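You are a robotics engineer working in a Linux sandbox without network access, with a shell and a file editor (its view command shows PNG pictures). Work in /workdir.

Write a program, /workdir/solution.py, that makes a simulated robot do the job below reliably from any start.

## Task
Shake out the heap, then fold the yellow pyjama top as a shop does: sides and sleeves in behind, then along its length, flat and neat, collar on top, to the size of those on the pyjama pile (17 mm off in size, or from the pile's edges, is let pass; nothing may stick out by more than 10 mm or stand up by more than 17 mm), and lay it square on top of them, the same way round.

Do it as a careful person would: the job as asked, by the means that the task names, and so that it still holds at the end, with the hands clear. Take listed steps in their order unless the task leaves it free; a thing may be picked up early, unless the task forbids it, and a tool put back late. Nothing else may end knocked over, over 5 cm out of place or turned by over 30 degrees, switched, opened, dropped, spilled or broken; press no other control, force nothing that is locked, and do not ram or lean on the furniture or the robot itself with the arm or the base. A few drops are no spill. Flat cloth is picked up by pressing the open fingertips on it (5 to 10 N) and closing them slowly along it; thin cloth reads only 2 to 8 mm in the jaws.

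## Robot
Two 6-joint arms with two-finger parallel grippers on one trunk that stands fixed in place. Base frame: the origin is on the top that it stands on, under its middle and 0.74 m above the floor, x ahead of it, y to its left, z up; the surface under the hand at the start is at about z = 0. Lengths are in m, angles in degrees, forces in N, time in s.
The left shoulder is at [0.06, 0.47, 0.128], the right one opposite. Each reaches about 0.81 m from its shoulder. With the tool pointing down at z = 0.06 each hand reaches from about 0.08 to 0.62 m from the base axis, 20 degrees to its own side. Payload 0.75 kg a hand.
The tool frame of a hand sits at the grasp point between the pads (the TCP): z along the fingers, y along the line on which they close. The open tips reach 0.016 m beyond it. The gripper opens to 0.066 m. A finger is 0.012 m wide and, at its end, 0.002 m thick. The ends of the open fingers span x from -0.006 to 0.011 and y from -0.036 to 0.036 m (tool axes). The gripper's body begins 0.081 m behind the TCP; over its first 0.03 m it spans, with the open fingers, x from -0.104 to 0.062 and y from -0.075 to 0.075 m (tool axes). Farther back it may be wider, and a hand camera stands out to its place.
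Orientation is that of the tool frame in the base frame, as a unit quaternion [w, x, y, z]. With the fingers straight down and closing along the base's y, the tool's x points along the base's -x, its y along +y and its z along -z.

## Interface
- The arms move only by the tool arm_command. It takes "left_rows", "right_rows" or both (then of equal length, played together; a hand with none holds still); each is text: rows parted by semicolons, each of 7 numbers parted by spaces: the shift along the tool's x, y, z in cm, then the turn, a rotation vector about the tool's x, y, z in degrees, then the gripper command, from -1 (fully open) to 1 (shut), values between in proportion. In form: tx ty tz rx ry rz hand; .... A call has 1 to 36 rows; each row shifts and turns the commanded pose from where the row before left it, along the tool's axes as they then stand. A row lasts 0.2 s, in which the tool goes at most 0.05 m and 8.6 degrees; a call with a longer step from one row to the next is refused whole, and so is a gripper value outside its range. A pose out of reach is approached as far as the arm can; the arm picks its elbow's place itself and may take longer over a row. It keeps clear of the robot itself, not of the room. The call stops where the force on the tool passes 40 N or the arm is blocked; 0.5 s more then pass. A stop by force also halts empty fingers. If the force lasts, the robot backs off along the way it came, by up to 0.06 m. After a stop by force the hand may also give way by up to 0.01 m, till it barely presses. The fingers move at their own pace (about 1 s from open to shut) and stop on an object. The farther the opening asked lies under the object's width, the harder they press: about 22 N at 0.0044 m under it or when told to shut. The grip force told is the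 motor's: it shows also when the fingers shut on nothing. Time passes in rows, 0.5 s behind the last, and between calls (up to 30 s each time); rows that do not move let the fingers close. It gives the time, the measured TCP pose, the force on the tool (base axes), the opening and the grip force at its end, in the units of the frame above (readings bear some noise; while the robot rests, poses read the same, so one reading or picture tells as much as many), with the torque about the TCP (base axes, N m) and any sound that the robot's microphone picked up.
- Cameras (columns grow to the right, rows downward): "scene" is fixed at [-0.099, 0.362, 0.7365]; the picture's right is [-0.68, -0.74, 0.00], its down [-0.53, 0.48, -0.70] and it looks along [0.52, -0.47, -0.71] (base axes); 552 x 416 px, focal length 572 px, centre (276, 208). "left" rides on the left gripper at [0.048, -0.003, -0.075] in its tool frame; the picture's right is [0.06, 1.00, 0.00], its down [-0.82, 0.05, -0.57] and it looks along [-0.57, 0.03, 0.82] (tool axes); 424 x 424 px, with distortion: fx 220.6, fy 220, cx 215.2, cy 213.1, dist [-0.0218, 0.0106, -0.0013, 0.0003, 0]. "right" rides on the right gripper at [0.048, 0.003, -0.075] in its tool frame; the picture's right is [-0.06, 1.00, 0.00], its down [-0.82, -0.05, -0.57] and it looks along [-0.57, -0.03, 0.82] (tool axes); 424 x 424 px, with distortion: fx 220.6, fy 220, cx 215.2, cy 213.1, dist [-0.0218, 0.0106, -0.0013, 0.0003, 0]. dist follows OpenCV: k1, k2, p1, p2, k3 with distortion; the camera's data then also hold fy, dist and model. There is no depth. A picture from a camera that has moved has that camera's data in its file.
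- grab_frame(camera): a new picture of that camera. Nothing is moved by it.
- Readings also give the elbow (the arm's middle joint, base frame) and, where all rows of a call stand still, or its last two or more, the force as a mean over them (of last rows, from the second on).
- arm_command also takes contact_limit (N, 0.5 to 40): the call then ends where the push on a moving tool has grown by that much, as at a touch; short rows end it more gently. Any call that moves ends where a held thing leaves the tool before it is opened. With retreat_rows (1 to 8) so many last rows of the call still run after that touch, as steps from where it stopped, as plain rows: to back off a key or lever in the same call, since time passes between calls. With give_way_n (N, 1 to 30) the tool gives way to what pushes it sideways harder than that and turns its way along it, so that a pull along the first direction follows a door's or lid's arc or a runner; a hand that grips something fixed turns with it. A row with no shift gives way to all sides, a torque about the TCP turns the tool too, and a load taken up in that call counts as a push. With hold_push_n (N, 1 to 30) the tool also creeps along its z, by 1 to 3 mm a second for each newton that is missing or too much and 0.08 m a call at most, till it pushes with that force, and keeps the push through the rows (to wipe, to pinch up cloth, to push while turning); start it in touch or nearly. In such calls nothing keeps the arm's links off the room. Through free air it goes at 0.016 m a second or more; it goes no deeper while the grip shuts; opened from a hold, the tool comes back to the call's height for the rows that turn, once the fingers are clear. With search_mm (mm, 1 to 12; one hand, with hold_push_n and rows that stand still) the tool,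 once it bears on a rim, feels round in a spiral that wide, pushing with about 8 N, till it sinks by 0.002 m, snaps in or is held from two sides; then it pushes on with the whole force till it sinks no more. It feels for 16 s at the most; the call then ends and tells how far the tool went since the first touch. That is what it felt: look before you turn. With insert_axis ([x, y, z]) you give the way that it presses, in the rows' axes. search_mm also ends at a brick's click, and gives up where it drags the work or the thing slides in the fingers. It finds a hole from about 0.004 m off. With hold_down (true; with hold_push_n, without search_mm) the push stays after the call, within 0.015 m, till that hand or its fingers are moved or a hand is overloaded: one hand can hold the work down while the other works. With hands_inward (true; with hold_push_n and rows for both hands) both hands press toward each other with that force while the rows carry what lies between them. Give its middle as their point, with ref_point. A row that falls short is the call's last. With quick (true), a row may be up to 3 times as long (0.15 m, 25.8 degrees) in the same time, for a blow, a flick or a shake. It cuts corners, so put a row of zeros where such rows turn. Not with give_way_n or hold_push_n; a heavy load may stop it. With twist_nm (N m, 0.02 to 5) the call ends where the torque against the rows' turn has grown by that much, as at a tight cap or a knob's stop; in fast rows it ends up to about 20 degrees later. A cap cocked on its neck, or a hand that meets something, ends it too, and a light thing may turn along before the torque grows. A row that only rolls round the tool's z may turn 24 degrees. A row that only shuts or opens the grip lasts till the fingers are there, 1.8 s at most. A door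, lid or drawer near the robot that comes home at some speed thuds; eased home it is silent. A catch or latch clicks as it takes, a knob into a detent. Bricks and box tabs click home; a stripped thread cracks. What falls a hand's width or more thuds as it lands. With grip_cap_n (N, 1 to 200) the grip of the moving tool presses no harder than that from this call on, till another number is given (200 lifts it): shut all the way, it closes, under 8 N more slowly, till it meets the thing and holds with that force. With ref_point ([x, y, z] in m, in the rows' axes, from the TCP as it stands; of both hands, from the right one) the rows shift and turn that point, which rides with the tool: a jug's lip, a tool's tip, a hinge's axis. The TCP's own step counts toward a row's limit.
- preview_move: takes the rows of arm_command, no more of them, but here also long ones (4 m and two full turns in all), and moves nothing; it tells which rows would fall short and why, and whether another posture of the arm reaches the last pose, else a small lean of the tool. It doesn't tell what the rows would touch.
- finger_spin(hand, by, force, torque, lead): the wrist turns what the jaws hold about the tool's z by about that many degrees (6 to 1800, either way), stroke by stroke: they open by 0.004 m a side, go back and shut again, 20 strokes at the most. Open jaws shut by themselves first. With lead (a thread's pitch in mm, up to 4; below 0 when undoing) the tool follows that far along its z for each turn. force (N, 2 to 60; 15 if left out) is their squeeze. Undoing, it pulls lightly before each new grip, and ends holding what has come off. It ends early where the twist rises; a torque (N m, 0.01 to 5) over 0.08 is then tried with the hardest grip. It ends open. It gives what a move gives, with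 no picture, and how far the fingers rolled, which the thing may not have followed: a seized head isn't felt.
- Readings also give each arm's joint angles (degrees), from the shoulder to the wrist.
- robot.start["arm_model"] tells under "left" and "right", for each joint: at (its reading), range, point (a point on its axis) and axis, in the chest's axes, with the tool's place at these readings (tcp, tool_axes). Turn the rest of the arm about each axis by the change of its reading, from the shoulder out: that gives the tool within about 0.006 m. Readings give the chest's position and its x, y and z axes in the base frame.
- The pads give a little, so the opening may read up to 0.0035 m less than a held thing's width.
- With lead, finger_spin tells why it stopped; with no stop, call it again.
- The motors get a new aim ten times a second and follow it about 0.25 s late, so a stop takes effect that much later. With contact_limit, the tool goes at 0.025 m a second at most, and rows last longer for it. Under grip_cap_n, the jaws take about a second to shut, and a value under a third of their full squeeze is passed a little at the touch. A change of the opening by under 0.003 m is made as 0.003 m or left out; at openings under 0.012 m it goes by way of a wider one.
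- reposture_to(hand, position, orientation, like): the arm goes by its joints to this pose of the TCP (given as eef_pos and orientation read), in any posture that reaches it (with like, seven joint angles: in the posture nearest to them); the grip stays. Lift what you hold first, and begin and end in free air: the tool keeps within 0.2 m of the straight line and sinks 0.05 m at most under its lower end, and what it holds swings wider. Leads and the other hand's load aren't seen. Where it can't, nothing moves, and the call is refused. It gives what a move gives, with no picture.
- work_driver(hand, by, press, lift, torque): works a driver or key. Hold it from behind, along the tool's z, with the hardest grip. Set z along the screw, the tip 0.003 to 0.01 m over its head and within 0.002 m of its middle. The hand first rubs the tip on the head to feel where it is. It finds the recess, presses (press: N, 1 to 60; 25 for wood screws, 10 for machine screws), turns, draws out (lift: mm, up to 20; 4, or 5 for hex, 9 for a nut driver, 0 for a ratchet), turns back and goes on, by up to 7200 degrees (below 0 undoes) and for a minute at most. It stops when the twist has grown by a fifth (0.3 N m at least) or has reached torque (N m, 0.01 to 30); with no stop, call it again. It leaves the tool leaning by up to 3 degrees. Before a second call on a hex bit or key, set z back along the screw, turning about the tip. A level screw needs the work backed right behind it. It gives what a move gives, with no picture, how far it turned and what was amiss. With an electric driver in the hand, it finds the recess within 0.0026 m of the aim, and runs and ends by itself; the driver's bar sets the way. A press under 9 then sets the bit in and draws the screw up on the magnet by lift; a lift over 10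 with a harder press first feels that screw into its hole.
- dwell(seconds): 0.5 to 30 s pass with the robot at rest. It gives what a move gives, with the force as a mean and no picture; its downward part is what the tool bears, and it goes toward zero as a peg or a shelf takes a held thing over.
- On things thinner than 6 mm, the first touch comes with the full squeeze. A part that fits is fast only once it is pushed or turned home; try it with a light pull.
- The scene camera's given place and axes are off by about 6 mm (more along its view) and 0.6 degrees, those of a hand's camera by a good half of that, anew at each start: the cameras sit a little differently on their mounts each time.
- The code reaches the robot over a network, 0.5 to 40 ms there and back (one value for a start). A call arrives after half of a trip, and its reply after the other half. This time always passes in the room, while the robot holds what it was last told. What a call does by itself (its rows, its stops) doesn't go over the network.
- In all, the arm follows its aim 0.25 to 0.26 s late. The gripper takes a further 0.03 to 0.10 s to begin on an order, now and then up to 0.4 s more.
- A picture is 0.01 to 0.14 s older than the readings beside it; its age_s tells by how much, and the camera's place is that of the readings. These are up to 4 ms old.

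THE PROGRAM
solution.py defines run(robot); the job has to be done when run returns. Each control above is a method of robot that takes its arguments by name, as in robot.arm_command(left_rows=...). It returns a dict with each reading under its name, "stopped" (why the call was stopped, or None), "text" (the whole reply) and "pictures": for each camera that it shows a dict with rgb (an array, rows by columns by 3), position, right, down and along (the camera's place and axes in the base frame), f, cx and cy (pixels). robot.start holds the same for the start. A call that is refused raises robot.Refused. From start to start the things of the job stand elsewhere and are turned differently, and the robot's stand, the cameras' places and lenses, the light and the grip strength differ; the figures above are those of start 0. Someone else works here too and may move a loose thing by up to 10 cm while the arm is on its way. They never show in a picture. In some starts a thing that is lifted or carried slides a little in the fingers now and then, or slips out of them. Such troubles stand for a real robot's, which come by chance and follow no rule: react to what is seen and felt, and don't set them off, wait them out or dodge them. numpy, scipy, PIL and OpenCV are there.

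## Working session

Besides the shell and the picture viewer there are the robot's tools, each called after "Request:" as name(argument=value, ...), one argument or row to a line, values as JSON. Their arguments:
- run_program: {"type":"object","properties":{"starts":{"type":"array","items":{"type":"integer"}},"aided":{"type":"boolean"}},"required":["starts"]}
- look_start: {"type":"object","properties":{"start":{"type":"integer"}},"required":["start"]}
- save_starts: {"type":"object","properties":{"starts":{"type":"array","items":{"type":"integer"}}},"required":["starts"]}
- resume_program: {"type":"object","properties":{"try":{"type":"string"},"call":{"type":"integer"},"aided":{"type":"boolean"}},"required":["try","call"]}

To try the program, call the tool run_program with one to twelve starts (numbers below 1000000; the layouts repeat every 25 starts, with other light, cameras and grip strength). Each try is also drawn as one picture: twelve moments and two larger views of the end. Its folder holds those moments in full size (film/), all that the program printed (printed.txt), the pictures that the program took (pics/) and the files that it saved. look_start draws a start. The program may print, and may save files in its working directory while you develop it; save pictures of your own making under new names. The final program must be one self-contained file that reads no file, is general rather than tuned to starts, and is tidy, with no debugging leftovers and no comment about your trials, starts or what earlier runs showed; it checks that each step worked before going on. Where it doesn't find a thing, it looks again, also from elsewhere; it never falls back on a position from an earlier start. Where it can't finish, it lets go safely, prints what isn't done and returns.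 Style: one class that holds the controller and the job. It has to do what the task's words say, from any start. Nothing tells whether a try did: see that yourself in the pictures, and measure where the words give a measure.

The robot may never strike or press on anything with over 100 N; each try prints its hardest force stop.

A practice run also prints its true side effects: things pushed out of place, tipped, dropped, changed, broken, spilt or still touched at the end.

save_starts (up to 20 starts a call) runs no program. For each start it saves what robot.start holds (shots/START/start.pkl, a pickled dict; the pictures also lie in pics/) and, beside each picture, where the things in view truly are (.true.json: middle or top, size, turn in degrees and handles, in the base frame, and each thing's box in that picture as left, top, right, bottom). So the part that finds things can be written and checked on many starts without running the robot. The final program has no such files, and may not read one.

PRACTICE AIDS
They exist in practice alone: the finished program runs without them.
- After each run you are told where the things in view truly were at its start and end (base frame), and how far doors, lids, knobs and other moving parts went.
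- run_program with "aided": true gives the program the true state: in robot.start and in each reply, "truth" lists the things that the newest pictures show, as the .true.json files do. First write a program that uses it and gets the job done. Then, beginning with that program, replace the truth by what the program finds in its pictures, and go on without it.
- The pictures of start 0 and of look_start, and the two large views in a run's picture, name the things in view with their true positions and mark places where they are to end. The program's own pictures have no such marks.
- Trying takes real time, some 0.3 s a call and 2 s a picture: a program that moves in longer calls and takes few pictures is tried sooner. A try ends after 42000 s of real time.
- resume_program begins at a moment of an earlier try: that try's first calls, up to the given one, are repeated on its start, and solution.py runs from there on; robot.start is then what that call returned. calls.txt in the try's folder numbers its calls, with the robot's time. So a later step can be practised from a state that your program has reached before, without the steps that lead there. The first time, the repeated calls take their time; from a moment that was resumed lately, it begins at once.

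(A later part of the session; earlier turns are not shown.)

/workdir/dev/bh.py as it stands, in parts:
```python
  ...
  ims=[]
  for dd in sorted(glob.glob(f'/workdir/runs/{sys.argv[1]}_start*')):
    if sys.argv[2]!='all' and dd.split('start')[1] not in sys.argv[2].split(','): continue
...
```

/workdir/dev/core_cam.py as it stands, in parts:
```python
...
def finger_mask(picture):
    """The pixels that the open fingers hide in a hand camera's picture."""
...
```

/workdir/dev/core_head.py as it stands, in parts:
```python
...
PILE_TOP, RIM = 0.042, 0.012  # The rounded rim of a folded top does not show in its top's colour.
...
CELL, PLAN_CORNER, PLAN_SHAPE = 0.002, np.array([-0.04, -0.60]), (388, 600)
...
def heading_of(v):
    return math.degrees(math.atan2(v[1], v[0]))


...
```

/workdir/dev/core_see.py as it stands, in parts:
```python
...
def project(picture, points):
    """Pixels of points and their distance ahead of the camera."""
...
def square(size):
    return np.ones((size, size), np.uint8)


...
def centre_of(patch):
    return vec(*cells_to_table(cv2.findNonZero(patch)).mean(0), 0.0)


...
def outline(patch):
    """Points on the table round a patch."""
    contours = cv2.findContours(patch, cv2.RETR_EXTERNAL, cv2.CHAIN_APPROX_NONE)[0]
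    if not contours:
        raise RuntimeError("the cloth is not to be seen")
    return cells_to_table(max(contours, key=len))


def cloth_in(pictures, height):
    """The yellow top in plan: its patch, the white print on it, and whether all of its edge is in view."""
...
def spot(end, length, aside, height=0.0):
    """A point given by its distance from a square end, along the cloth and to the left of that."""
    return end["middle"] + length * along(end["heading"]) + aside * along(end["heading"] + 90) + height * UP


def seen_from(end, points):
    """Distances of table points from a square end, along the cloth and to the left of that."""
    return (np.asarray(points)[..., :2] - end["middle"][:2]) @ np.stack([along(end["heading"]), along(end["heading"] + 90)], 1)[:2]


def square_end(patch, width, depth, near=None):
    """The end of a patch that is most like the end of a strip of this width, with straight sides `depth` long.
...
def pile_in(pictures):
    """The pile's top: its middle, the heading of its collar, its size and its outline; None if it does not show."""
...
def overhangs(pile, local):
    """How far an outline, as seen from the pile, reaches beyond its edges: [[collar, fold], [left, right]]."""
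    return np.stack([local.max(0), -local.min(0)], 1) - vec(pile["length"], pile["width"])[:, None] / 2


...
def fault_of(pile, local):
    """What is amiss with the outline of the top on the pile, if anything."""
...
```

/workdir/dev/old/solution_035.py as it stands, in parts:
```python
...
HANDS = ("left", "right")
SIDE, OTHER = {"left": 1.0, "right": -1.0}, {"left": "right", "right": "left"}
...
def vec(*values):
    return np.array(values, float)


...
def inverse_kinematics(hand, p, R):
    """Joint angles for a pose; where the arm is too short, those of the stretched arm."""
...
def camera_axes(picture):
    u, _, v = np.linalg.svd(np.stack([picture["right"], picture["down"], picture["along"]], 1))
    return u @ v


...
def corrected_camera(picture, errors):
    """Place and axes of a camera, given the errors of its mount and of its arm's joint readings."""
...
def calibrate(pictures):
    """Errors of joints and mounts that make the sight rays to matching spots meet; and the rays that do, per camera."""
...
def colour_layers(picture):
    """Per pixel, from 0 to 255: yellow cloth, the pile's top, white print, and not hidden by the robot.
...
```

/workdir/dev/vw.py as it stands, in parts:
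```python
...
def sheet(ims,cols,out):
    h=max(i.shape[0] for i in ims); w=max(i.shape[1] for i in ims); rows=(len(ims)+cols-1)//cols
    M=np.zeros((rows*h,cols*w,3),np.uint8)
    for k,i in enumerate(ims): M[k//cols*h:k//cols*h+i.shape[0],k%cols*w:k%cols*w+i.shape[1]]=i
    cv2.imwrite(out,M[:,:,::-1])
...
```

Request:
run_program(
  starts=[300,302,304,306,308,310,312,314,316,318,320,322],
)

```text
start 300: the program ran to its end; ended at 696 s after 513 calls; force stops 0; side effects: none; picture: runs/035_start300/film.png
truly, at the start (base frame, m): yellow pyjama top middle [0.288, 0.057, 0.032], its own corners (two of the hem, then the upper outer ends) [[0.209, 0.053, 0.001], [0.281, 0.062, 0.001], [0.337, -0.041, 0.001], [0.233, 0.134, 0.001]], the middle of its top edge [0.372, 0.035, 0.005], 20% lying open; folded pyjama top middle [0.374, -0.37, 0.031], turned -88.0 degrees; folded pyjama top middle [0.384, -0.365, 0.01], turned -91.0 degrees
truly, at the end (base frame, m): yellow pyjama top middle [0.362, -0.388, 0.054], its own corners (two of the hem, then the upper outer ends) [[0.433, -0.366, 0.049], [0.424, -0.411, 0.048], [0.406, -0.33, 0.056], [0.405, -0.451, 0.052]], the middle of its top edge [0.481, -0.373, 0.043], 27% lying open; folded pyjama top middle [0.381, -0.384, 0.031], turned -92.0 degrees; folded pyjama top middle [0.393, -0.384, 0.01], turned -93.0 degrees
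Against the pile, the top's length is +6 mm and its width +2 mm.
The top lies folded on the pile.

start 302: the program ran to its end; ended at 756 s after 542 calls; force stops 0; side effects: none; picture: runs/035_start302/film.png
truly, at the start (base frame, m): yellow pyjama top middle [0.282, 0.039, 0.032], its own corners (two of the hem, then the upper outer ends) [[0.361, 0.044, 0.001], [0.289, 0.035, 0.001], [0.233, 0.137, 0.001], [0.337, -0.038, 0.001]], the middle of its top edge [0.198, 0.061, 0.005], 20% lying open; folded pyjama top middle [0.385, -0.43, 0.031], turned -69.0 degrees; folded pyjama top middle [0.393, -0.422, 0.01], turned -71.0 degrees
truly, at the end (base frame, m): yellow pyjama top middle [0.382, -0.441, 0.054], its own corners (two of the hem, then the upper outer ends) [[0.465, -0.413, 0.043], [0.438, -0.458, 0.052], [0.393, -0.376, 0.058], [0.428, -0.493, 0.054]], the middle of its top edge [0.495, -0.41, 0.043], 25% lying open; folded pyjama top middle [0.39, -0.443, 0.031], turned -73.0 degrees; folded pyjama top middle [0.402, -0.434, 0.01], turned -74.0 degrees
Against the pile, the top's length is -1 mm and its width -8 mm.
Against the pile, the top's length is +1 mm and its width -6 mm.
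The top lies folded on the pile.

start 304: the program ran to its end; ended at 693 s after 515 calls; force stops 0; side effects: none; picture: runs/035_start304/film.png
truly, at the start (base frame, m): yellow pyjama top middle [0.288, 0.057, 0.032], its own corners (two of the hem, then the upper outer ends) [[0.209, 0.053, 0.001], [0.281, 0.062, 0.001], [0.337, -0.041, 0.001], [0.233, 0.134, 0.001]], the middle of its top edge [0.372, 0.035, 0.005], 20% lying open; folded pyjama top middle [0.457, -0.412, 0.031], turned -117.0 degrees; folded pyjama top middle [0.466, -0.408, 0.01], turned -119.0 degrees
truly, at the end (base frame, m): yellow pyjama top middle [0.435, -0.402, 0.054], its own corners (two of the hem, then the upper outer ends) [[0.507, -0.432, 0.051], [0.407, -0.451, 0.053], [0.477, -0.379, 0.054], [0.426, -0.463, 0.055]], the middle of its top edge [0.534, -0.457, 0.047], 26% lying open; folded pyjama top middle [0.451, -0.42, 0.031], turned -120.0 degrees; folded pyjama top middle [0.459, -0.416, 0.01], turned -121.0 degrees
Against the pile, the top's length is -5 mm and its width -3 mm.
The top lies folded on the pile.

start 306: the program ran to its end; ended at 669 s after 505 calls; force stops 0; side effects: none; picture: runs/035_start306/film.png
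truly, at the start (base frame, m): yellow pyjama top middle [0.288, 0.057, 0.032], its own corners (two of the hem, then the upper outer ends) [[0.209, 0.053, 0.001], [0.281, 0.062, 0.001], [0.337, -0.041, 0.001], [0.233, 0.134, 0.001]], the middle of its top edge [0.372, 0.035, 0.005], 20% lying open
truly, at the end (base frame, m): yellow pyjama top middle [0.358, -0.44, 0.053], its own corners (two of the hem, then the upper outer ends) [[0.431, -0.421, 0.049], [0.396, -0.448, 0.049], [0.402, -0.379, 0.055], [0.388, -0.5, 0.054]], the middle of its top edge [0.473, -0.454, 0.046], 26% lying open; folded pyjama top middle [0.378, -0.441, 0.031], turned -93.0 degrees; folded pyjama top middle [0.391, -0.441, 0.01], turned -94.0 degrees
Against the pile, the top's length is +12 mm and its width -3 mm.
The top lies folded on the pile.

start 308: the program ran to its end; ended at 647 s after 469 calls; force stops 0; side effects: none; picture: runs/035_start308/film.png
truly, at the start (base frame, m): yellow pyjama top middle [0.282, 0.039, 0.032], its own corners (two of the hem, then the upper outer ends) [[0.361, 0.044, 0.001], [0.289, 0.035, 0.001], [0.233, 0.137, 0.001], [0.337, -0.038, 0.001]], the middle of its top edge [0.198, 0.061, 0.005], 20% lying open; folded pyjama top middle [0.44, -0.411, 0.031], turned -89.0 degrees; folded pyjama top middle [0.45, -0.408, 0.01], turned -92.0 degrees
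truly, at the end (base frame, m): yellow pyjama top middle [0.436, -0.427, 0.054], its own corners (two of the hem, then the upper outer ends) [[0.523, -0.411, 0.046], [0.502, -0.448, 0.051], [0.445, -0.372, 0.062], [0.471, -0.488, 0.052]], the middle of its top edge [0.544, -0.432, 0.043], 24% lying open; folded pyjama top middle [0.446, -0.426, 0.031], turned -94.0 degrees; folded pyjama top middle [0.457, -0.428, 0.01], turned -95.0 degrees
Against the pile, the top's length is -0 mm and its width -10 mm.
The top lies folded on the pile.

start 310: the program ran to its end; ended at 663 s after 505 calls; force stops 0; side effects: none; picture: runs/035_start310/film.png
truly, at the start (base frame, m): yellow pyjama top middle [0.288, 0.057, 0.032], its own corners (two of the hem, then the upper outer ends) [[0.209, 0.053, 0.001], [0.281, 0.062, 0.001], [0.337, -0.041, 0.001], [0.233, 0.134, 0.001]], the middle of its top edge [0.372, 0.035, 0.005], 20% lying open; folded pyjama top middle [0.398, -0.377, 0.031], turned -75.0 degrees; folded pyjama top middle [0.407, -0.364, 0.01], turned -77.0 degrees
truly, at the end (base frame, m): yellow pyjama top middle [0.392, -0.387, 0.053], its own corners (two of the hem, then the upper outer ends) [[0.465, -0.367, 0.051], [0.435, -0.445, 0.056], [0.409, -0.328, 0.055], [0.43, -0.444, 0.056]], the middle of its top edge [0.492, -0.369, 0.043], 27% lying open; folded pyjama top middle [0.403, -0.389, 0.031], turned -79.0 degrees; folded pyjama top middle [0.415, -0.378, 0.01], turned -79.0 degrees
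Against the pile, the top's length is +9 mm and its width +9 mm.
The top lies folded on the pile.

start 312: the program ran to its end; ended at 659 s after 484 calls; force stops 0; side effects: none; picture: runs/035_start312/film.png
truly, at the start (base frame, m): yellow pyjama top middle [0.282, 0.039, 0.032], its own corners (two of the hem, then the upper outer ends) [[0.361, 0.044, 0.001], [0.289, 0.035, 0.001], [0.233, 0.137, 0.001], [0.337, -0.038, 0.001]], the middle of its top edge [0.198, 0.061, 0.005], 20% lying open; folded pyjama top middle [0.358, -0.369, 0.031], turned -105.0 degrees; folded pyjama top middle [0.368, -0.369, 0.01], turned -108.0 degrees
truly, at the end (base frame, m): yellow pyjama top middle [0.355, -0.383, 0.053], its own corners (two of the hem, then the upper outer ends) [[0.432, -0.401, 0.051], [0.396, -0.423, 0.055], [0.391, -0.336, 0.058], [0.372, -0.441, 0.051]], the middle of its top edge [0.451, -0.434, 0.046], 26% lying open; folded pyjama top middle [0.361, -0.384, 0.031], turned -108.0 degrees; folded pyjama top middle [0.373, -0.388, 0.01], turned -109.0 degrees
Against the pile, the top's length is +7 mm and its width +1 mm.
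The top lies folded on the pile.

start 314: the program ran to its end; ended at 779 s after 568 calls; force stops 0; side effects: none; picture: runs/035_start314/film.png
truly, at the start (base frame, m): yellow pyjama top middle [0.288, 0.057, 0.032], its own corners (two of the hem, then the upper outer ends) [[0.209, 0.053, 0.001], [0.281, 0.062, 0.001], [0.337, -0.041, 0.001], [0.233, 0.134, 0.001]], the middle of its top edge [0.372, 0.035, 0.005], 20% lying open; folded pyjama top middle [0.287, -0.399, 0.031], turned -70.0 degrees; folded pyjama top middle [0.295, -0.39, 0.01], turned -72.0 degrees
truly, at the end (base frame, m): yellow pyjama top middle [0.289, -0.41, 0.053], its own corners (two of the hem, then the upper outer ends) [[0.365, -0.37, 0.056], [0.351, -0.408, 0.053], [0.298, -0.347, 0.055], [0.339, -0.468, 0.053]], the middle of its top edge [0.384, -0.385, 0.043], 25% lying open; folded pyjama top middle [0.291, -0.414, 0.031], turned -73.0 degrees; folded pyjama top middle [0.303, -0.405, 0.01], turned -74.0 degrees
Against the pile, the top's length is -14 mm and its width +0 mm.
Against the pile, the top's length is -7 mm and its width +0 mm.
The top lies folded on the pile.

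start 316: the program ran to its end; ended at 633 s after 486 calls; force stops 0; side effects: none; picture: runs/035_start316/film.png
truly, at the start (base frame, m): yellow pyjama top middle [0.288, 0.057, 0.032], its own corners (two of the hem, then the upper outer ends) [[0.209, 0.053, 0.001], [0.281, 0.062, 0.001], [0.337, -0.041, 0.001], [0.233, 0.134, 0.001]], the middle of its top edge [0.372, 0.035, 0.005], 20% lying open; folded pyjama top middle [0.382, -0.382, 0.031], turned -106.0 degrees; folded pyjama top middle [0.392, -0.381, 0.01], turned -108.0 degrees
truly, at the end (base frame, m): yellow pyjama top middle [0.38, -0.387, 0.053], its own corners (two of the hem, then the upper outer ends) [[0.462, -0.394, 0.052], [0.419, -0.437, 0.057], [0.42, -0.34, 0.055], [0.394, -0.449, 0.057]], the middle of its top edge [0.491, -0.423, 0.043], 27% lying open; folded pyjama top middle [0.387, -0.392, 0.031], turned -108.0 degrees; folded pyjama top middle [0.397, -0.395, 0.01], turned -109.0 degrees
Against the pile, the top's length is -1 mm and its width +4 mm.
The top lies folded on the pile.

start 318: the program ran to its end; ended at 635 s after 492 calls; force stops 0; side effects: none; picture: runs/035_start318/film.png
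truly, at the start (base frame, m): yellow pyjama top middle [0.288, 0.057, 0.032], its own corners (two of the hem, then the upper outer ends) [[0.209, 0.053, 0.001], [0.281, 0.062, 0.001], [0.337, -0.041, 0.001], [0.233, 0.134, 0.001]], the middle of its top edge [0.372, 0.035, 0.005], 20% lying open; folded pyjama top middle [0.442, -0.394, 0.031], turned -102.0 degrees; folded pyjama top middle [0.452, -0.395, 0.01], turned -105.0 degrees
truly, at the end (base frame, m): yellow pyjama top middle [0.439, -0.403, 0.053], its own corners (two of the hem, then the upper outer ends) [[0.537, -0.409, 0.053], [0.496, -0.449, 0.052], [0.456, -0.37, 0.061], [0.445, -0.484, 0.054]], the middle of its top edge [0.534, -0.44, 0.048], 26% lying open; folded pyjama top middle [0.447, -0.412, 0.031], turned -107.0 degrees; folded pyjama top middle [0.459, -0.415, 0.01], turned -107.0 degrees
Against the pile, the top's length is -0 mm and its width +6 mm.
The top lies folded on the pile.

start 320: the program ran to its end; ended at 1879 s after 1366 calls; force stops 0; side effects: none; picture: runs/035_start320/film.png
truly, at the start (base frame, m): yellow pyjama top middle [0.282, 0.039, 0.032], its own corners (two of the hem, then the upper outer ends) [[0.361, 0.043, 0.001], [0.289, 0.034, 0.001], [0.233, 0.137, 0.001], [0.337, -0.038, 0.001]], the middle of its top edge [0.198, 0.061, 0.005], 20% lying open; folded pyjama top middle [0.455, -0.344, 0.031], turned -118.0 degrees; folded pyjama top middle [0.464, -0.34, 0.01], turned -121.0 degrees
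truly, at the end (base frame, m): yellow pyjama top middle [0.443, -0.347, 0.053], its own corners (two of the hem, then the upper outer ends) [[0.537, -0.366, 0.044], [0.484, -0.402, 0.047], [0.498, -0.314, 0.055], [0.437, -0.424, 0.054]], the middle of its top edge [0.541, -0.415, 0.051], 28% lying open; folded pyjama top middle [0.453, -0.355, 0.031], turned -123.0 degrees; folded pyjama top middle [0.461, -0.354, 0.01], turned -124.0 degrees
Against the pile, the top's length is -29 mm and its width -6 mm.
While laying the top on the pile, the top has not come to the pile's size: starting over.
While laying the top flat, the cloth has slipped or caught.
Against the pile, the top's length is +7 mm and its width +7 mm.
The top lies folded on the pile.

start 322: the program ran to its end; ended at 3588 s after 2608 calls; force stops 1, the hardest at 46 N; side effects: none; picture: runs/035_start322/film.png
truly, at the start (base frame, m): yellow pyjama top middle [0.288, 0.057, 0.032], its own corners (two of the hem, then the upper outer ends) [[0.209, 0.053, 0.001], [0.281, 0.062, 0.001], [0.337, -0.041, 0.001], [0.233, 0.134, 0.001]], the middle of its top edge [0.372, 0.035, 0.005], 20% lying open; folded pyjama top middle [0.453, -0.348, 0.031], turned -97.0 degrees; folded pyjama top middle [0.463, -0.351, 0.01], turned -99.0 degrees
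truly, at the end (base frame, m): yellow pyjama top middle [0.436, -0.361, 0.055], its own corners (two of the hem, then the upper outer ends) [[0.505, -0.361, 0.054], [0.499, -0.404, 0.059], [0.472, -0.335, 0.054], [0.456, -0.436, 0.051]], the middle of its top edge [0.527, -0.383, 0.046], 25% lying open; folded pyjama top middle [0.445, -0.357, 0.031], turned -103.0 degrees; folded pyjama top middle [0.464, -0.369, 0.01], turned -104.0 degrees
Against the pile, the top's length is +5 mm and its width +7 mm.
Against the pile, the top's length is +5 mm and its width +9 mm.
Against the pile, the top's length is +7 mm and its width +9 mm.
While laying the top on the pile, the top has not come to lie square on the pile: starting over.
Against the pile, the top's length is +2 mm and its width +12 mm.
Against the pile, the top's length is +8 mm and its width +15 mm.
While laying the top on the pile, the top has not come to lie square on the pile: starting over.
While laying the top flat, the hands would meet.
While laying the top flat, the cloth has slipped or caught.
Against the pile, the top's length is -14 mm and its width -21 mm.
While laying the top on the pile, the top has not come to the pile's size: starting over.
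While laying the top flat, the cloth has slipped or caught.
Against the pile, the top's length is +2 mm and its width -2 mm.
The top lies folded on the pile.
```

```bash
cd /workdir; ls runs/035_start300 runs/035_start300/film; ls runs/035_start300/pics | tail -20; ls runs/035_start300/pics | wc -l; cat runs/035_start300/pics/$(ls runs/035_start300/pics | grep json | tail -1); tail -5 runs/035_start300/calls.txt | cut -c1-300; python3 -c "
from PIL import Image;import glob
for f in sorted(glob.glob('runs/035_start300/film/*'))+['runs/035_start300/film.png']: print(f,Image.open(f).size)"; ls -l --time-style=full-iso runs/035_*/film.png | awk '{print $7,$9}'
```

```text
runs/035_start300:
calls.txt
film
film.png
pics
printed.txt
solution.py

runs/035_start300/film:
00_0s.png
01_34s.png
02_52s.png
03_87s.png
04_127s.png
05_164s.png
06_234s.png
07_292s.png
08_405s.png
09_559s.png
10_622s.png
11_696s.png
495_left.json
495_left.png
496_right.json
496_right.png
534_right.json
534_right.png
537_right.json
537_right.png
541_right.json
541_right.png
544_right.json
544_right.png
552_right.json
552_right.png
555_right.json
555_right.png
559_right.json
559_right.png
562_right.json
562_right.png
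322
{"position": [0.3785, -0.3843, 0.3743], "right": [-0.3017, 0.9456, 0.1218], "down": [0.9082, 0.2462, 0.3384], "along": [0.2901, 0.2127, -0.933], "f": 220.6, "cx": 215.2, "cy": 213.1, "fy": 220.0, "dist": [-0.0218, 0.0106, -0.0013, 0.0003, 0], "model": "radial", "age_s": 0.052}509 692.0 s grab_frame
510 693.3 s arm_command
511 694.3 s dwell
512 694.3 s grab_frame
513 696.2 s arm_command
runs/035_start300/film/00_0s.png (640, 400)
runs/035_start300/film/01_34s.png (640, 400)
runs/035_start300/film/02_52s.png (640, 400)
runs/035_start300/film/03_87s.png (640, 400)
runs/035_start300/film/04_127s.png (640, 400)
runs/035_start300/film/05_164s.png (640, 400)
runs/035_start300/film/06_234s.png (640, 400)
runs/035_start300/film/07_292s.png (640, 400)
runs/035_start300/film/08_405s.png (640, 400)
runs/035_start300/film/09_559s.png (640, 400)
runs/035_start300/film/10_622s.png (640, 400)
runs/035_start300/film/11_696s.png (640, 400)
runs/035_start300/film.png (1280, 1000)
00:00:00.000000000 runs/035_start300/film.png
00:00:00.000000000 runs/035_start302/film.png
00:00:00.000000000 runs/035_start304/film.png
00:00:00.000000000 runs/035_start306/film.png
00:00:00.000000000 runs/035_start308/film.png
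00:00:00.000000000 runs/035_start310/film.png
00:00:00.000000000 runs/035_start312/film.png
00:00:00.000000000 runs/035_start314/film.png
00:00:00.000000000 runs/035_start316/film.png
00:00:00.000000000 runs/035_start318/film.png
00:00:00.000000000 runs/035_start320/film.png
00:00:00.000000000 runs/035_start322/film.png
```

View /workdir/runs/035_start300/film.png

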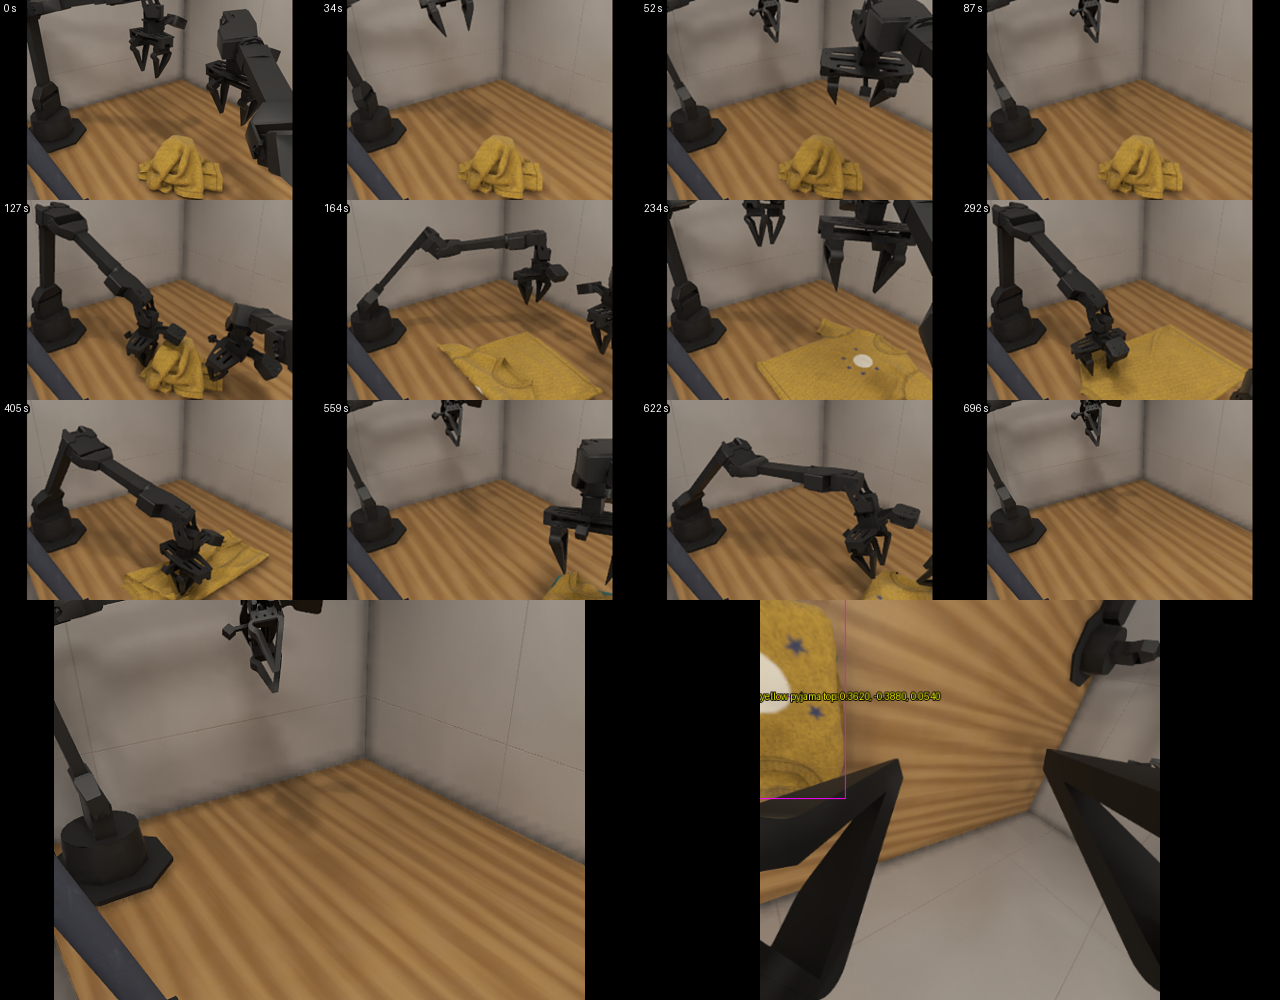

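```bash
cd /workdir; cat dev/hm.py | head -60; cat dev/hz.py; cat dev/fl.py; cat > dev/en.py <<'E'
"""end state of clean runs, from the saved pictures"""
import glob, json, os, pickle, sys
from PIL import Image
exec(open('/workdir/dev/old/solution_035.py').read())
def load(f):
    p = json.load(open(f[:-3] + 'json')); c = p['camera'] = f.split('_')[-1][:-4]
    p['rgb'] = np.array(Image.open(f).convert('RGB')); p['position'], p['axes'], p['file'] = vec(*p['position']), camera_axes(p), f
    if c in HANDS:
        s = SIDE[c]; u, _, v = np.linalg.svd(np.array([(0.06 * s, 1, 0), (-0.82, 0.05 * s, -0.57), (-0.57, 0.03 * s, 0.82)]).T)
        R = p['axes'] @ (u @ v).T; p['joints'] = inverse_kinematics(c, p['position'] - R @ vec(0.048, -0.003 * s, -0.075), R)
    return p
def files(d): return sorted(glob.glob(d + '/pics/*.png'), key=lambda f: int(os.path.basename(f).split('_')[0]))
def errors_of(d):
    c = '/tmp/err_' + os.path.basename(d) + '.pkl'
    if not os.path.exists(c):
        F = [f for f in files(d) if not os.path.basename(f).startswith('000')][:28]
        pickle.dump(calibrate([load(f) for f in F])[0], open(c, 'wb'))
    return pickle.load(open(c, 'rb'))
def placed(d, F):
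    E, out = errors_of(d), []
    for f in F:
        p = load(f); p['place'], p['view'] = corrected_camera(p, E[p['camera']]); p['layers'] = colour_layers(p); out.append(p)
    return out
if __name__ == '__main__':
    for d in sys.argv[1:]: errors_of(d)
E
(python3 dev/en.py runs/035_start30* runs/035_start310 & python3 dev/en.py runs/035_start31[2-8] runs/035_start32*; wait); ls /tmp/err_*|wc -l; ls runs/035_start300/pics | grep png | head -34 | paste -sd' '
```

```text
"""hm.py run tags starts cols: height maps"""
exec(open('/workdir/dev/mv.py').read().split("if __name__")[0])
import time
def heights(pictures, box, zs, cell=0.001):
    xs, ys = np.arange(box[0], box[1], cell), np.arange(box[2], box[3], cell)
    grid = np.stack([*np.meshgrid(xs, ys, indexing='ij'), np.zeros((len(xs), len(ys)))], -1)
    greys = []
    for p in pictures:
        g = np.log(p['rgb'][..., :2].astype(np.float32).mean(2) + 8)
        g = cv2.GaussianBlur(g, (0, 0), 0.7) - cv2.GaussianBlur(g, (0, 0), 1.6)
        greys.append(np.dstack([g, p['layers'][..., 3] / np.float32(255)]))
    scores = []
    for z in zs:
        tot = 0; n = 0; sq = 0
        for p, g in zip(pictures, greys):
            w = cv2.remap(g, project(p, grid + z * UP)[0], None, cv2.INTER_LINEAR)
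            ok = (w[..., 1] > 0.99).astype(np.float32); a = w[..., 0] * ok
            a = a / np.sqrt(cv2.GaussianBlur(a * a, (0, 0), 3) + 2e-6)
            tot = tot + a; sq = sq + a * a; n = n + ok
        scores.append(cv2.GaussianBlur((tot * tot - sq) / np.maximum(n * (n - 1), 1), (0, 0), 6))
    scores = np.array(scores)
    return np.array(zs)[scores.argmax(0)], scores.max(0)
if __name__ == '__main__':
    a = sys.argv; ims = []; box = eval(a[5]) if len(a) > 5 else (0.09, 0.39, -0.11, 0.19)
    for f in files(a[1], a[2].split(','), None if a[3] == 'all' else a[3].split(',')):
        d = load_keep(f); t0 = time.time()
        H, S = heights(d['pics'], box, np.arange(-0.004, 0.06, 0.001))
        im = cv2.applyColorMap(np.clip(H / 0.05 * 255, 0, 255).astype('u1'), cv2.COLORMAP_TURBO)[::-1, ::-1, ::-1].copy()
        im[S[::-1, ::-1] < 0.06] //= 3
        m = mosaic(d['pics'], 0.015, 2, box, power=5)
        cv2.putText(im, f.split('/')[-2].split('start')[1] + ' z%.3f' % d['truth']['top_z'], (4, 14), 0, 0.5, (255, 255, 255), 1)
        for k in range(6): cv2.rectangle(im, (10 + 20 * k, 285), (30 + 20 * k, 295), tuple(int(c) for c in cv2.applyColorMap(np.uint8([[min(255, 51 * k)]]), cv2.COLORMAP_TURBO)[0, 0, ::-1]), -1)
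        ims += [cv2.resize(m, im.shape[1::-1]), im]
        print(f[-30:], round(time.time() - t0, 1), H[S > 0.2].max().round(3), np.median(S).round(2))
    vw.sheet(ims, int(a[4]), '/workdir/pics/v.png')
"""hz.py runs: in-program relief against the true peak"""
exec(open('/workdir/dev/pf.py').read().split("if __name__=='__main__'")[0])
import time
def relief(pictures, pile, blur=6, cell=0.001):
    lengths, asides = np.mgrid[-0.1:0.1:cell, -0.08:0.08:cell]
    levels, scores = np.arange(0.006, 0.064, 0.0015), []
    weaves = []
    for picture in pictures:
        grey = np.log(picture["rgb"][..., :2].mean(2, dtype=np.float32) + 8)
        weaves.append(np.dstack([cv2.GaussianBlur(grey, (0, 0), 0.7) - cv2.GaussianBlur(grey, (0, 0), 1.6), picture["layers"][..., 3] / np.float32(255)]))
    for level in levels:
        points = spot(pile, lengths[..., None], asides[..., None], PILE_TOP + level)
        views = np.array([cv2.remap(weave, project(picture, points)[0], None, cv2.INTER_LINEAR) for picture, weave in zip(pictures, weaves)])
        seen = views[..., 1] > 0.99
        a = np.array([v / np.sqrt(cv2.GaussianBlur(v * v, (0, 0), 3*0.001/cell) + 2e-6) for v in views[..., 0] * seen])
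        n = seen.sum(0)
        scores.append(cv2.GaussianBlur(((a.sum(0) ** 2 - (a * a).sum(0)) / np.maximum(n * (n - 1), 1)).astype(np.float32), (0, 0), blur*0.001/cell))
    scores = np.array(scores)
    return levels, scores
if __name__=='__main__':
  out={}
  for run in sys.argv[1].split(','):
    for dd in sorted(glob.glob(f'/workdir/runs/{run}_start*'),key=lambda d:int(d.split('start')[1])):
        s=dd.split('start')[1]; L=open(dd+'/log.txt').read().split('\n')
        for i,l in enumerate(L):
            if 'KEEP' in l and ' laid ' in l:
                fault=[x.split('FAULT_OF')[1][-12:] for x in L[i:i+9] if 'FAULT_OF' in x]
                k=int(l.split('KEEP ')[1].split()[0]); f=f'{dd}/k{k:03d}_laid.pkl'
                if not fault or not os.path.exists(f): continue
                d=load_keep(f); t0=time.time(); lv,sc=relief(d['pics'],d['pile']); H,S=lv[sc.argmax(0)],sc.max(0); ok=S>0.1
                out[f'{run}_{s}_{k}']=(H.astype('f2'),S.astype('f2'),d['truth']['top_z']-.042,fault[0])
                print(run,s,k,'true',mm(d['truth']['top_z']-.042),'pct',mm(np.percentile(H[ok],[20,50,80,95,99])) if ok.any() else None,'valid %.2f'%ok.mean(),'%.1fs'%(time.time()-t0),fault[0])
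  pickle.dump(out,open('/tmp/hz.pkl','wb'))
"""fl.py run starts which cols: blended overhead view of laid keeps (which = list of indices or 'end' = last of each attempt)"""
exec(open("/workdir/dev/pv.py").read().split("a=sys.argv; ims=[]; box=(-0.15")[0])
a=sys.argv; ims=[]; box=(-0.145,0.145,-0.13,0.13)
for run in a[1].split(','):
 for dd in sorted(glob.glob(f'/workdir/runs/{run}_start*'),key=lambda d:int(d.split('start')[1])):
    s=dd.split('start')[1]
    if a[2]!='all' and s not in a[2].split(','): continue
    fs=files(run,['laid'],[s]); n=[int(f[-12:-9]) for f in fs]
    if a[3]=='end': fs=[f for f,k,m in zip(fs,n,n[1:]+[999]) if m>k+4]
    elif a[3]!='all': fs=[fs[int(k)] for k in a[3].split(',') if len(fs)>int(k)>=-len(fs)]
    for f in fs:
        d=load_keep(f); c,h=d['pile']['middle'],d['pile']['heading']
        X,Y=np.meshgrid(np.arange(box[1],box[0],-.0008),np.arange(box[3],box[2],-.0008),indexing='ij'); tot=acc=0
        for p in framed(d,c,h):
            px_=project(p,np.stack([X,Y,np.full(X.shape,0.06)],-1))[0]
            w=cv2.remap(1-cv2.dilate(finger_mask(p),square(15)).astype('f4'),px_,None,cv2.INTER_LINEAR)*cv2.remap(p['layers'][...,3].astype('f4')/255,px_,None,cv2.INTER_LINEAR)**4
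            w=w*np.exp(-((X-p['place'][0])**2+(Y-p['place'][1])**2)/0.05**2)+1e-12*w
            acc=acc+w[...,None]*cv2.remap(p['rgb'],px_,None,cv2.INTER_CUBIC); tot=tot+w
        m=(acc/(tot[...,None]+1e-30)).clip(0,255).astype('u1'); H,W=X.shape
        cv2.rectangle(m,(W//2-118,H//2-143),(W//2+118,H//2+143),(255,255,255),1)
        cv2.putText(m,s+' '+f[-12:-9]+(' z%d'%(1000*d['truth']['top_z']-42) if d['truth'] else ''),(4,14),0,0.5,(255,255,255),1); ims.append(m)
vw.sheet(ims,int(a[4]),'/workdir/pics/v.png')
12
000_left.png 000_right.png 000_scene.png 005_left.png 008_left.png 012_left.png 015_left.png 018_left.png 022_left.png 025_left.png 029_left.png 032_left.png 036_left.png 039_left.png 042_left.png 046_left.png 047_scene.png 052_right.png 055_right.png 059_right.png 062_right.png 066_right.png 069_right.png 073_right.png 076_right.png 080_right.png 083_right.png 087_right.png 090_right.png 094_right.png 095_scene.png 099_right.png 102_right.png 106_right.png
```

```bash
cd /workdir; cat > dev/en2.py <<'E'
exec(open('/workdir/dev/en.py').read().split("if __name__ == '__main__'")[0])
sys.path.insert(0,'/workdir/dev'); import vw
TRUE = json.load(open('/workdir/dev/ends.json'))
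def pile_of(s): x, y, yaw = TRUE[s]; return dict(middle=vec(x, y, 0), heading=yaw + 90, length=.229, width=.189)
def over(P, pile, z=0.058, sig=0.05):
    X, Y = np.meshgrid(np.arange(.145, -.145, -.0008), np.arange(.13, -.13, -.0008), indexing='ij'); pts = spot(pile, X[..., None], Y[..., None], z); tot = acc = 0
    for p in P:
        px = project(p, pts)[0]
        w = cv2.remap(1 - cv2.dilate(finger_mask(p), square(15)).astype('f4'), px, None, cv2.INTER_LINEAR) * cv2.remap(p['layers'][..., 3].astype('f4') / 255, px, None, cv2.INTER_LINEAR) ** 4
        w = w * np.exp(-((pts - p['place'])[..., :2] ** 2).sum(2) / sig ** 2) + 1e-14 * w
        acc = acc + w[..., None] * cv2.remap(p['rgb'], px, None, cv2.INTER_CUBIC); tot = tot + w
    m = (acc / (tot[..., None] + 1e-30)).clip(0, 255).astype('u1'); H, W = X.shape
    cv2.rectangle(m, (W // 2 - 118, H // 2 - 143), (W // 2 + 118, H // 2 + 143), (255, 255, 255), 1)
    return m
if __name__ == '__main__':
    ims = []
    for d in sorted(glob.glob(f'/workdir/runs/{sys.argv[1]}_start*')):
        s = d.split('start')[1]; P = placed(d, files(d)[-4:]); pile = pile_of(s)
        local = seen_from(pile, outline(cloth_in(P, PILE_TOP + 0.014)['patch'])); b = overhangs(pile, local)
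        print(s, 'collar fold left right', (1000 * b).round().ravel(), 'size', (1000 * b.sum(1)).round(), fault_of(pile, local))
        m = over(P, pile); cv2.putText(m, s, (4, 14), 0, 0.5, (255, 255, 255), 1); ims.append(m)
    vw.sheet(ims, 4, '/workdir/pics/v.png')
E
cat > dev/ends.json <<'E'
{"300":[0.381,-0.384,-92],"302":[0.39,-0.443,-73],"304":[0.451,-0.42,-120],"306":[0.378,-0.441,-93],"308":[0.446,-0.426,-94],"310":[0.403,-0.389,-79],
"312":[0.361,-0.384,-108],"314":[0.291,-0.414,-73],"316":[0.387,-0.392,-108],"318":[0.447,-0.412,-107],"320":[0.453,-0.355,-123],"322":[0.445,-0.357,-103]}
E
python3 dev/en2.py 035
```

```text
300 collar fold left right [ 2.  3. -3.  5.] size [4. 2.] None
302 collar fold left right [  7. -19.  -2. -11.] size [-12. -13.] the top has not come to the pile's size
304 collar fold left right [-17.   7.   4. -10.] size [-10.  -6.] the top has not come to lie square on the pile
306 collar fold left right [-0. -0.  0. -5.] size [-0. -5.] None
308 collar fold left right [-11.  -1.  -9.  -4.] size [-12. -13.] the top has not come to the pile's size
310 collar fold left right [-2.  1.  6. -5.] size [-1.  1.] None
312 collar fold left right [ 1. -4. -8.  3.] size [-3. -5.] None
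314 collar fold left right [-7. -4. -0. -3.] size [-12.  -3.] None
316 collar fold left right [-1. -3.  1.  1.] size [-3.  1.] None
318 collar fold left right [-13.  -3.   6.  -7.] size [-16.  -1.] the top has not come to the pile's size
320 collar fold left right [-3.  0. -2.  0.] size [-3. -2.] None
322 collar fold left right [-14.  -0. -18.   1.] size [-14. -16.] the top has not come to the pile's size
```

View /workdir/pics/v.png

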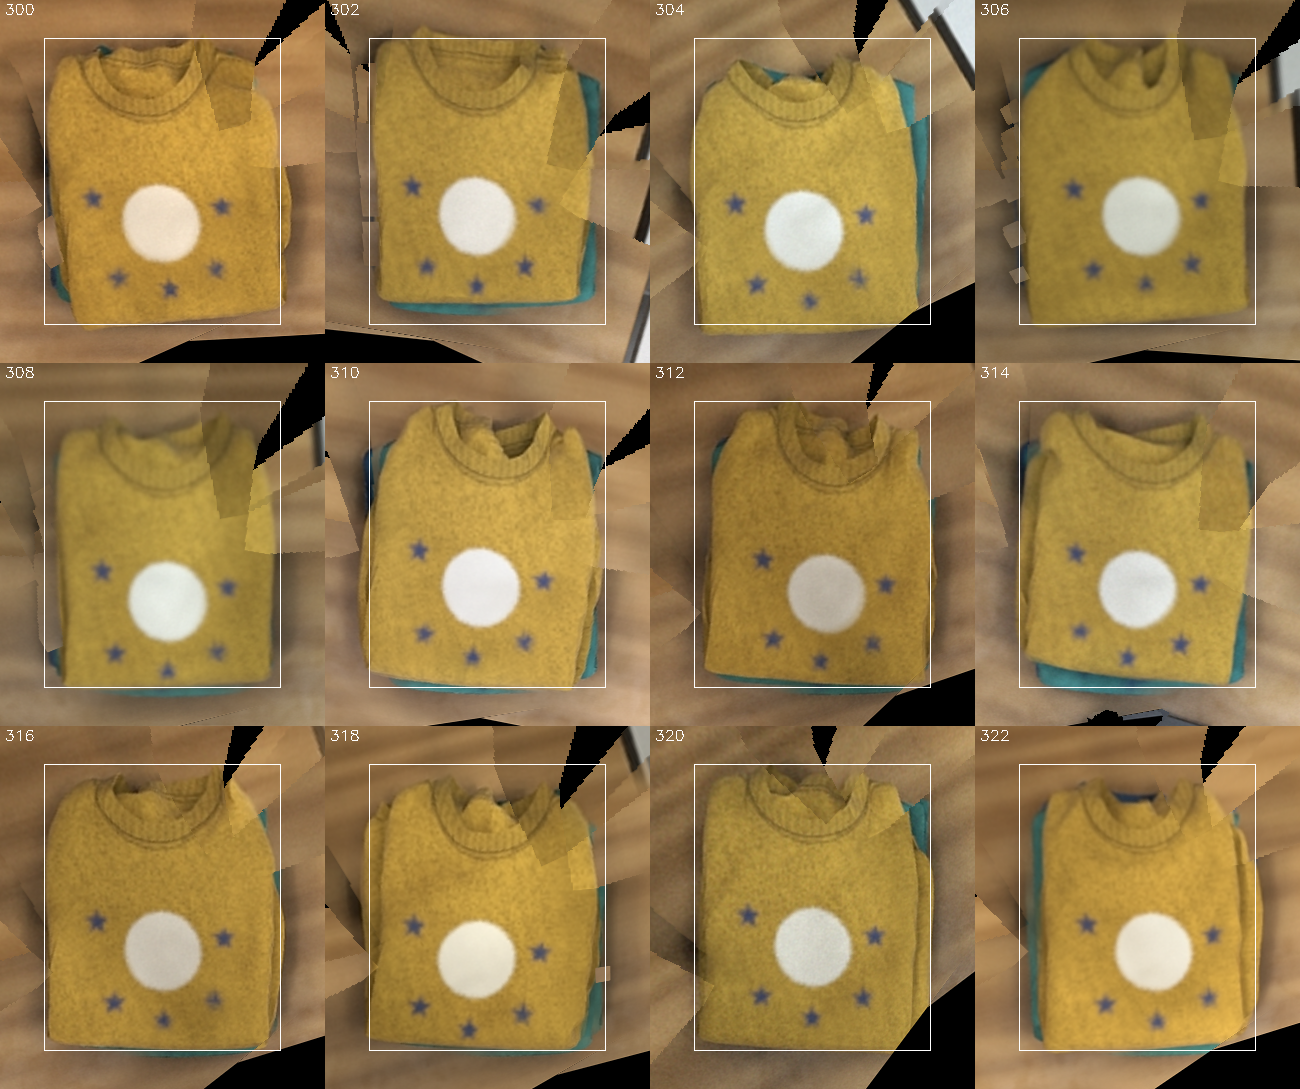

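```bash
cd /workdir; cat > dev/en3.py <<'E'
exec(open('/workdir/dev/en2.py').read().split("\nif __name__ == '__main__':\n")[0])
START = {"300":[0.374,-0.37,-88],"302":[0.385,-0.43,-69],"304":[0.457,-0.412,-117],"308":[0.44,-0.411,-89],"310":[0.398,-0.377,-75],"312":[0.358,-0.369,-105],"314":[0.287,-0.399,-70],"316":[0.382,-0.382,-106],"318":[0.442,-0.394,-102],"320":[0.455,-0.344,-118],"322":[0.453,-0.348,-97]}
def weave(p):
    g = np.log(p['rgb'][..., :2].mean(2, dtype=np.float32) + 8)
    return np.dstack([cv2.GaussianBlur(g, (0, 0), 0.7) - cv2.GaussianBlur(g, (0, 0), 1.8), p['layers'][..., 3] / np.float32(255)])
L, A = np.mgrid[-0.14:0.14:0.001, -0.125:0.125:0.001]
def relief(P, pile):
    levels, W, scores = np.arange(0.0, 0.06, 0.001), [weave(p) for p in P], []
    for z in levels:
        pts = spot(pile, L[..., None], A[..., None], PILE_TOP + z)
        V = np.array([cv2.remap(w, project(p, pts)[0], None, cv2.INTER_LINEAR) for p, w in zip(P, W)]); seen = V[..., 1] > 0.99
        a = np.array([v / np.sqrt(cv2.GaussianBlur(v * v, (0, 0), 3) + 2e-6) for v in V[..., 0] * seen]); n = seen.sum(0)
        scores.append(cv2.GaussianBlur(((a.sum(0) ** 2 - (a * a).sum(0)) / np.maximum(n * (n - 1), 1)).astype('f4'), (0, 0), 6))
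    scores = np.array(scores); return levels[scores.argmax(0)], scores.max(0)
def marks(P, pile, H):
    """moon and stars, each at its own height"""
    Hs = cv2.medianBlur((H * 1000).astype('u1'), 21) / 1000
    pts = spot(pile, L[..., None], A[..., None], PILE_TOP + Hs[..., None]); acc = tot = 0
    for p in P:
        px = project(p, pts)[0]; w = cv2.remap((1 - cv2.dilate(finger_mask(p), square(9))).astype('f4'), px, None, cv2.INTER_LINEAR) > .99
        rgb = cv2.remap(p['rgb'], px, None, cv2.INTER_LINEAR).astype('f4') + 3; acc = acc + w * np.log(rgb[..., 2] / rgb[..., 0]); tot = tot + w
    b = (acc / (tot + 1e-9)).astype('f4'); b -= np.median(b[60:200, 70:180])
    n, lab, st, c = cv2.connectedComponentsWithStats((b > 0.4).astype('u1'))
    return np.array([(-0.14 + .001 * c[k, 1], -0.125 + .001 * c[k, 0]) for k in range(1, n) if 40 < st[k, 4] < 4000 and 0 < c[k, 1] < 185 and 40 < c[k, 0] < 210])
ims = []
for d in sorted(glob.glob(f'/workdir/runs/{sys.argv[1]}_start*')):
    s = d.split('start')[1]; F = files(d); pile = pile_of(s); B = placed(d, F[-4:]); O = placed(d, F[-8:-4])
    c = cloth_in(O, PILE_TOP + 0.01); e = square_end(c['patch'], .189, .15, heading_of(centre_of(c['patch']) - centre_of(c['white'])))
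    there = dict(pile, middle=spot(e, e['length'] / 2, 0), heading=e['heading'])
    (HB, SB), (HO, SO) = relief(B, pile), relief(O, there); mb, mo = marks(B, pile, HB), marks(O, there, HO)
    pairs = [(o, b) for o in mo for b in mb if np.linalg.norm(o - b) < 0.022]; o, b = (np.array(x) @ (1, 1j) for x in zip(*pairs))
    r = np.sum(np.conj(o - o.mean()) * (b - b.mean())); scale = abs(r) / np.sum(abs(o - o.mean()) ** 2); r /= abs(r)
    z = (seen_from(there, outline(c['patch'])) @ (1, 1j) - o.mean()) * r + b.mean(); local = np.c_[z.real, z.imag]
    bb = overhangs(pile, local) + CELL / 2
    bias = ''
    if s in START:
        x, y, yaw = START[s]; p0 = pile_in(placed(d, F[31:35])); bias = (1000 * seen_from(dict(middle=vec(x, y, 0), heading=yaw + 90), p0['middle'])).round()
    inner = (abs(L) < .1) & (abs(A) < .078); ok = inner & (SB > 0.12)
    print(s, 'collar fold left right', (1000 * bb).round().ravel(), 'size', (1000 * bb.sum(1)).round(), 'turn %.0f' % np.degrees(np.angle(r)), 'marks', len(o), 'res %.1f scale %.3f' % (1000 * abs((o - o.mean()) * r + b.mean() - b).max(), scale),
          'pile seen-true', bias, 'height 50/99', (1000 * np.percentile(HB[ok], [50, 99])).round(), 'valid %.2f' % (ok.sum() / inner.sum()))
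    im = cv2.applyColorMap(np.clip(HB / 0.05 * 255, 0, 255).astype('u1'), cv2.COLORMAP_TURBO)[::-1, ::-1, ::-1].copy(); im[SB[::-1, ::-1] < 0.1] //= 4
    cv2.polylines(im, [np.round(np.c_[125 - 1000 * local[:, 1], 140 - 1000 * local[:, 0]]).astype('i4')], True, (255, 255, 0), 1); cv2.rectangle(im, (31, 26), (219, 254), (255, 255, 255), 1)
    cv2.putText(im, s, (4, 14), 0, 0.5, (255, 255, 255), 1); ims.append(im)
vw.sheet(ims, 4, '/workdir/pics/v.png')
E
time python3 dev/en3.py 035
```

```text
300 collar fold left right [ 6.  6. -2.  7.] size [11.  6.] turn 6 marks 6 res 0.8 scale 1.008 pile seen-true [5. 0.] height 50/99 [22. 31.] valid 0.97
302 collar fold left right [ 12. -17.   1.  -9.] size [-5. -8.] turn -1 marks 6 res 1.0 scale 0.988 pile seen-true [ 6. -0.] height 50/99 [23. 30.] valid 0.97
304 collar fold left right [-14.   9.   4.  -3.] size [-4.  1.] turn 2 marks 6 res 2.1 scale 1.003 pile seen-true [-6.  1.] height 50/99 [27. 34.] valid 0.98
306 collar fold left right [ 8.  3.  3. -4.] size [11. -0.] turn 3 marks 6 res 0.8 scale 0.990 pile seen-true  height 50/99 [23. 30.] valid 0.96
308 collar fold left right [-1.  1. -7. -4.] size [  0. -11.] turn 2 marks 5 res 0.5 scale 0.994 pile seen-true [-7.  1.] height 50/99 [24. 31.] valid 0.97
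310 collar fold left right [ 6.  3.  9. -2.] size [9. 7.] turn -6 marks 6 res 0.2 scale 0.998 pile seen-true [-6.  2.] height 50/99 [22. 28.] valid 0.96
312 collar fold left right [ 7. -2. -6.  5.] size [ 5. -1.] turn -3 marks 6 res 0.9 scale 0.990 pile seen-true [-6. -4.] height 50/99 [23. 31.] valid 0.98
314 collar fold left right [-5. -3.  2. -4.] size [-8. -2.] turn -7 marks 6 res 0.6 scale 0.993 pile seen-true [-7. -0.] height 50/99 [21. 47.] valid 0.97
316 collar fold left right [2. 0. 0. 4.] size [2. 5.] turn -1 marks 6 res 0.7 scale 0.993 pile seen-true [-5. -1.] height 50/99 [26. 30.] valid 0.98
318 collar fold left right [-6. -2.  9. -5.] size [-8.  3.] turn -1 marks 6 res 1.7 scale 1.007 pile seen-true [-5. -1.] height 50/99 [22. 36.] valid 0.96
320 collar fold left right [2. 3. 1. 3.] size [5. 4.] turn -3 marks 6 res 4.0 scale 1.017 pile seen-true [-1.  1.] height 50/99 [22. 28.] valid 0.97
322 collar fold left right [ -4.  -1. -11.   4.] size [-5. -8.] turn 2 marks 6 res 4.4 scale 1.022 pile seen-true [-8.  3.] height 50/99 [21. 35.] valid 0.98
real	0m21.392s
user	0m21.009s
sys	0m0.328s
```

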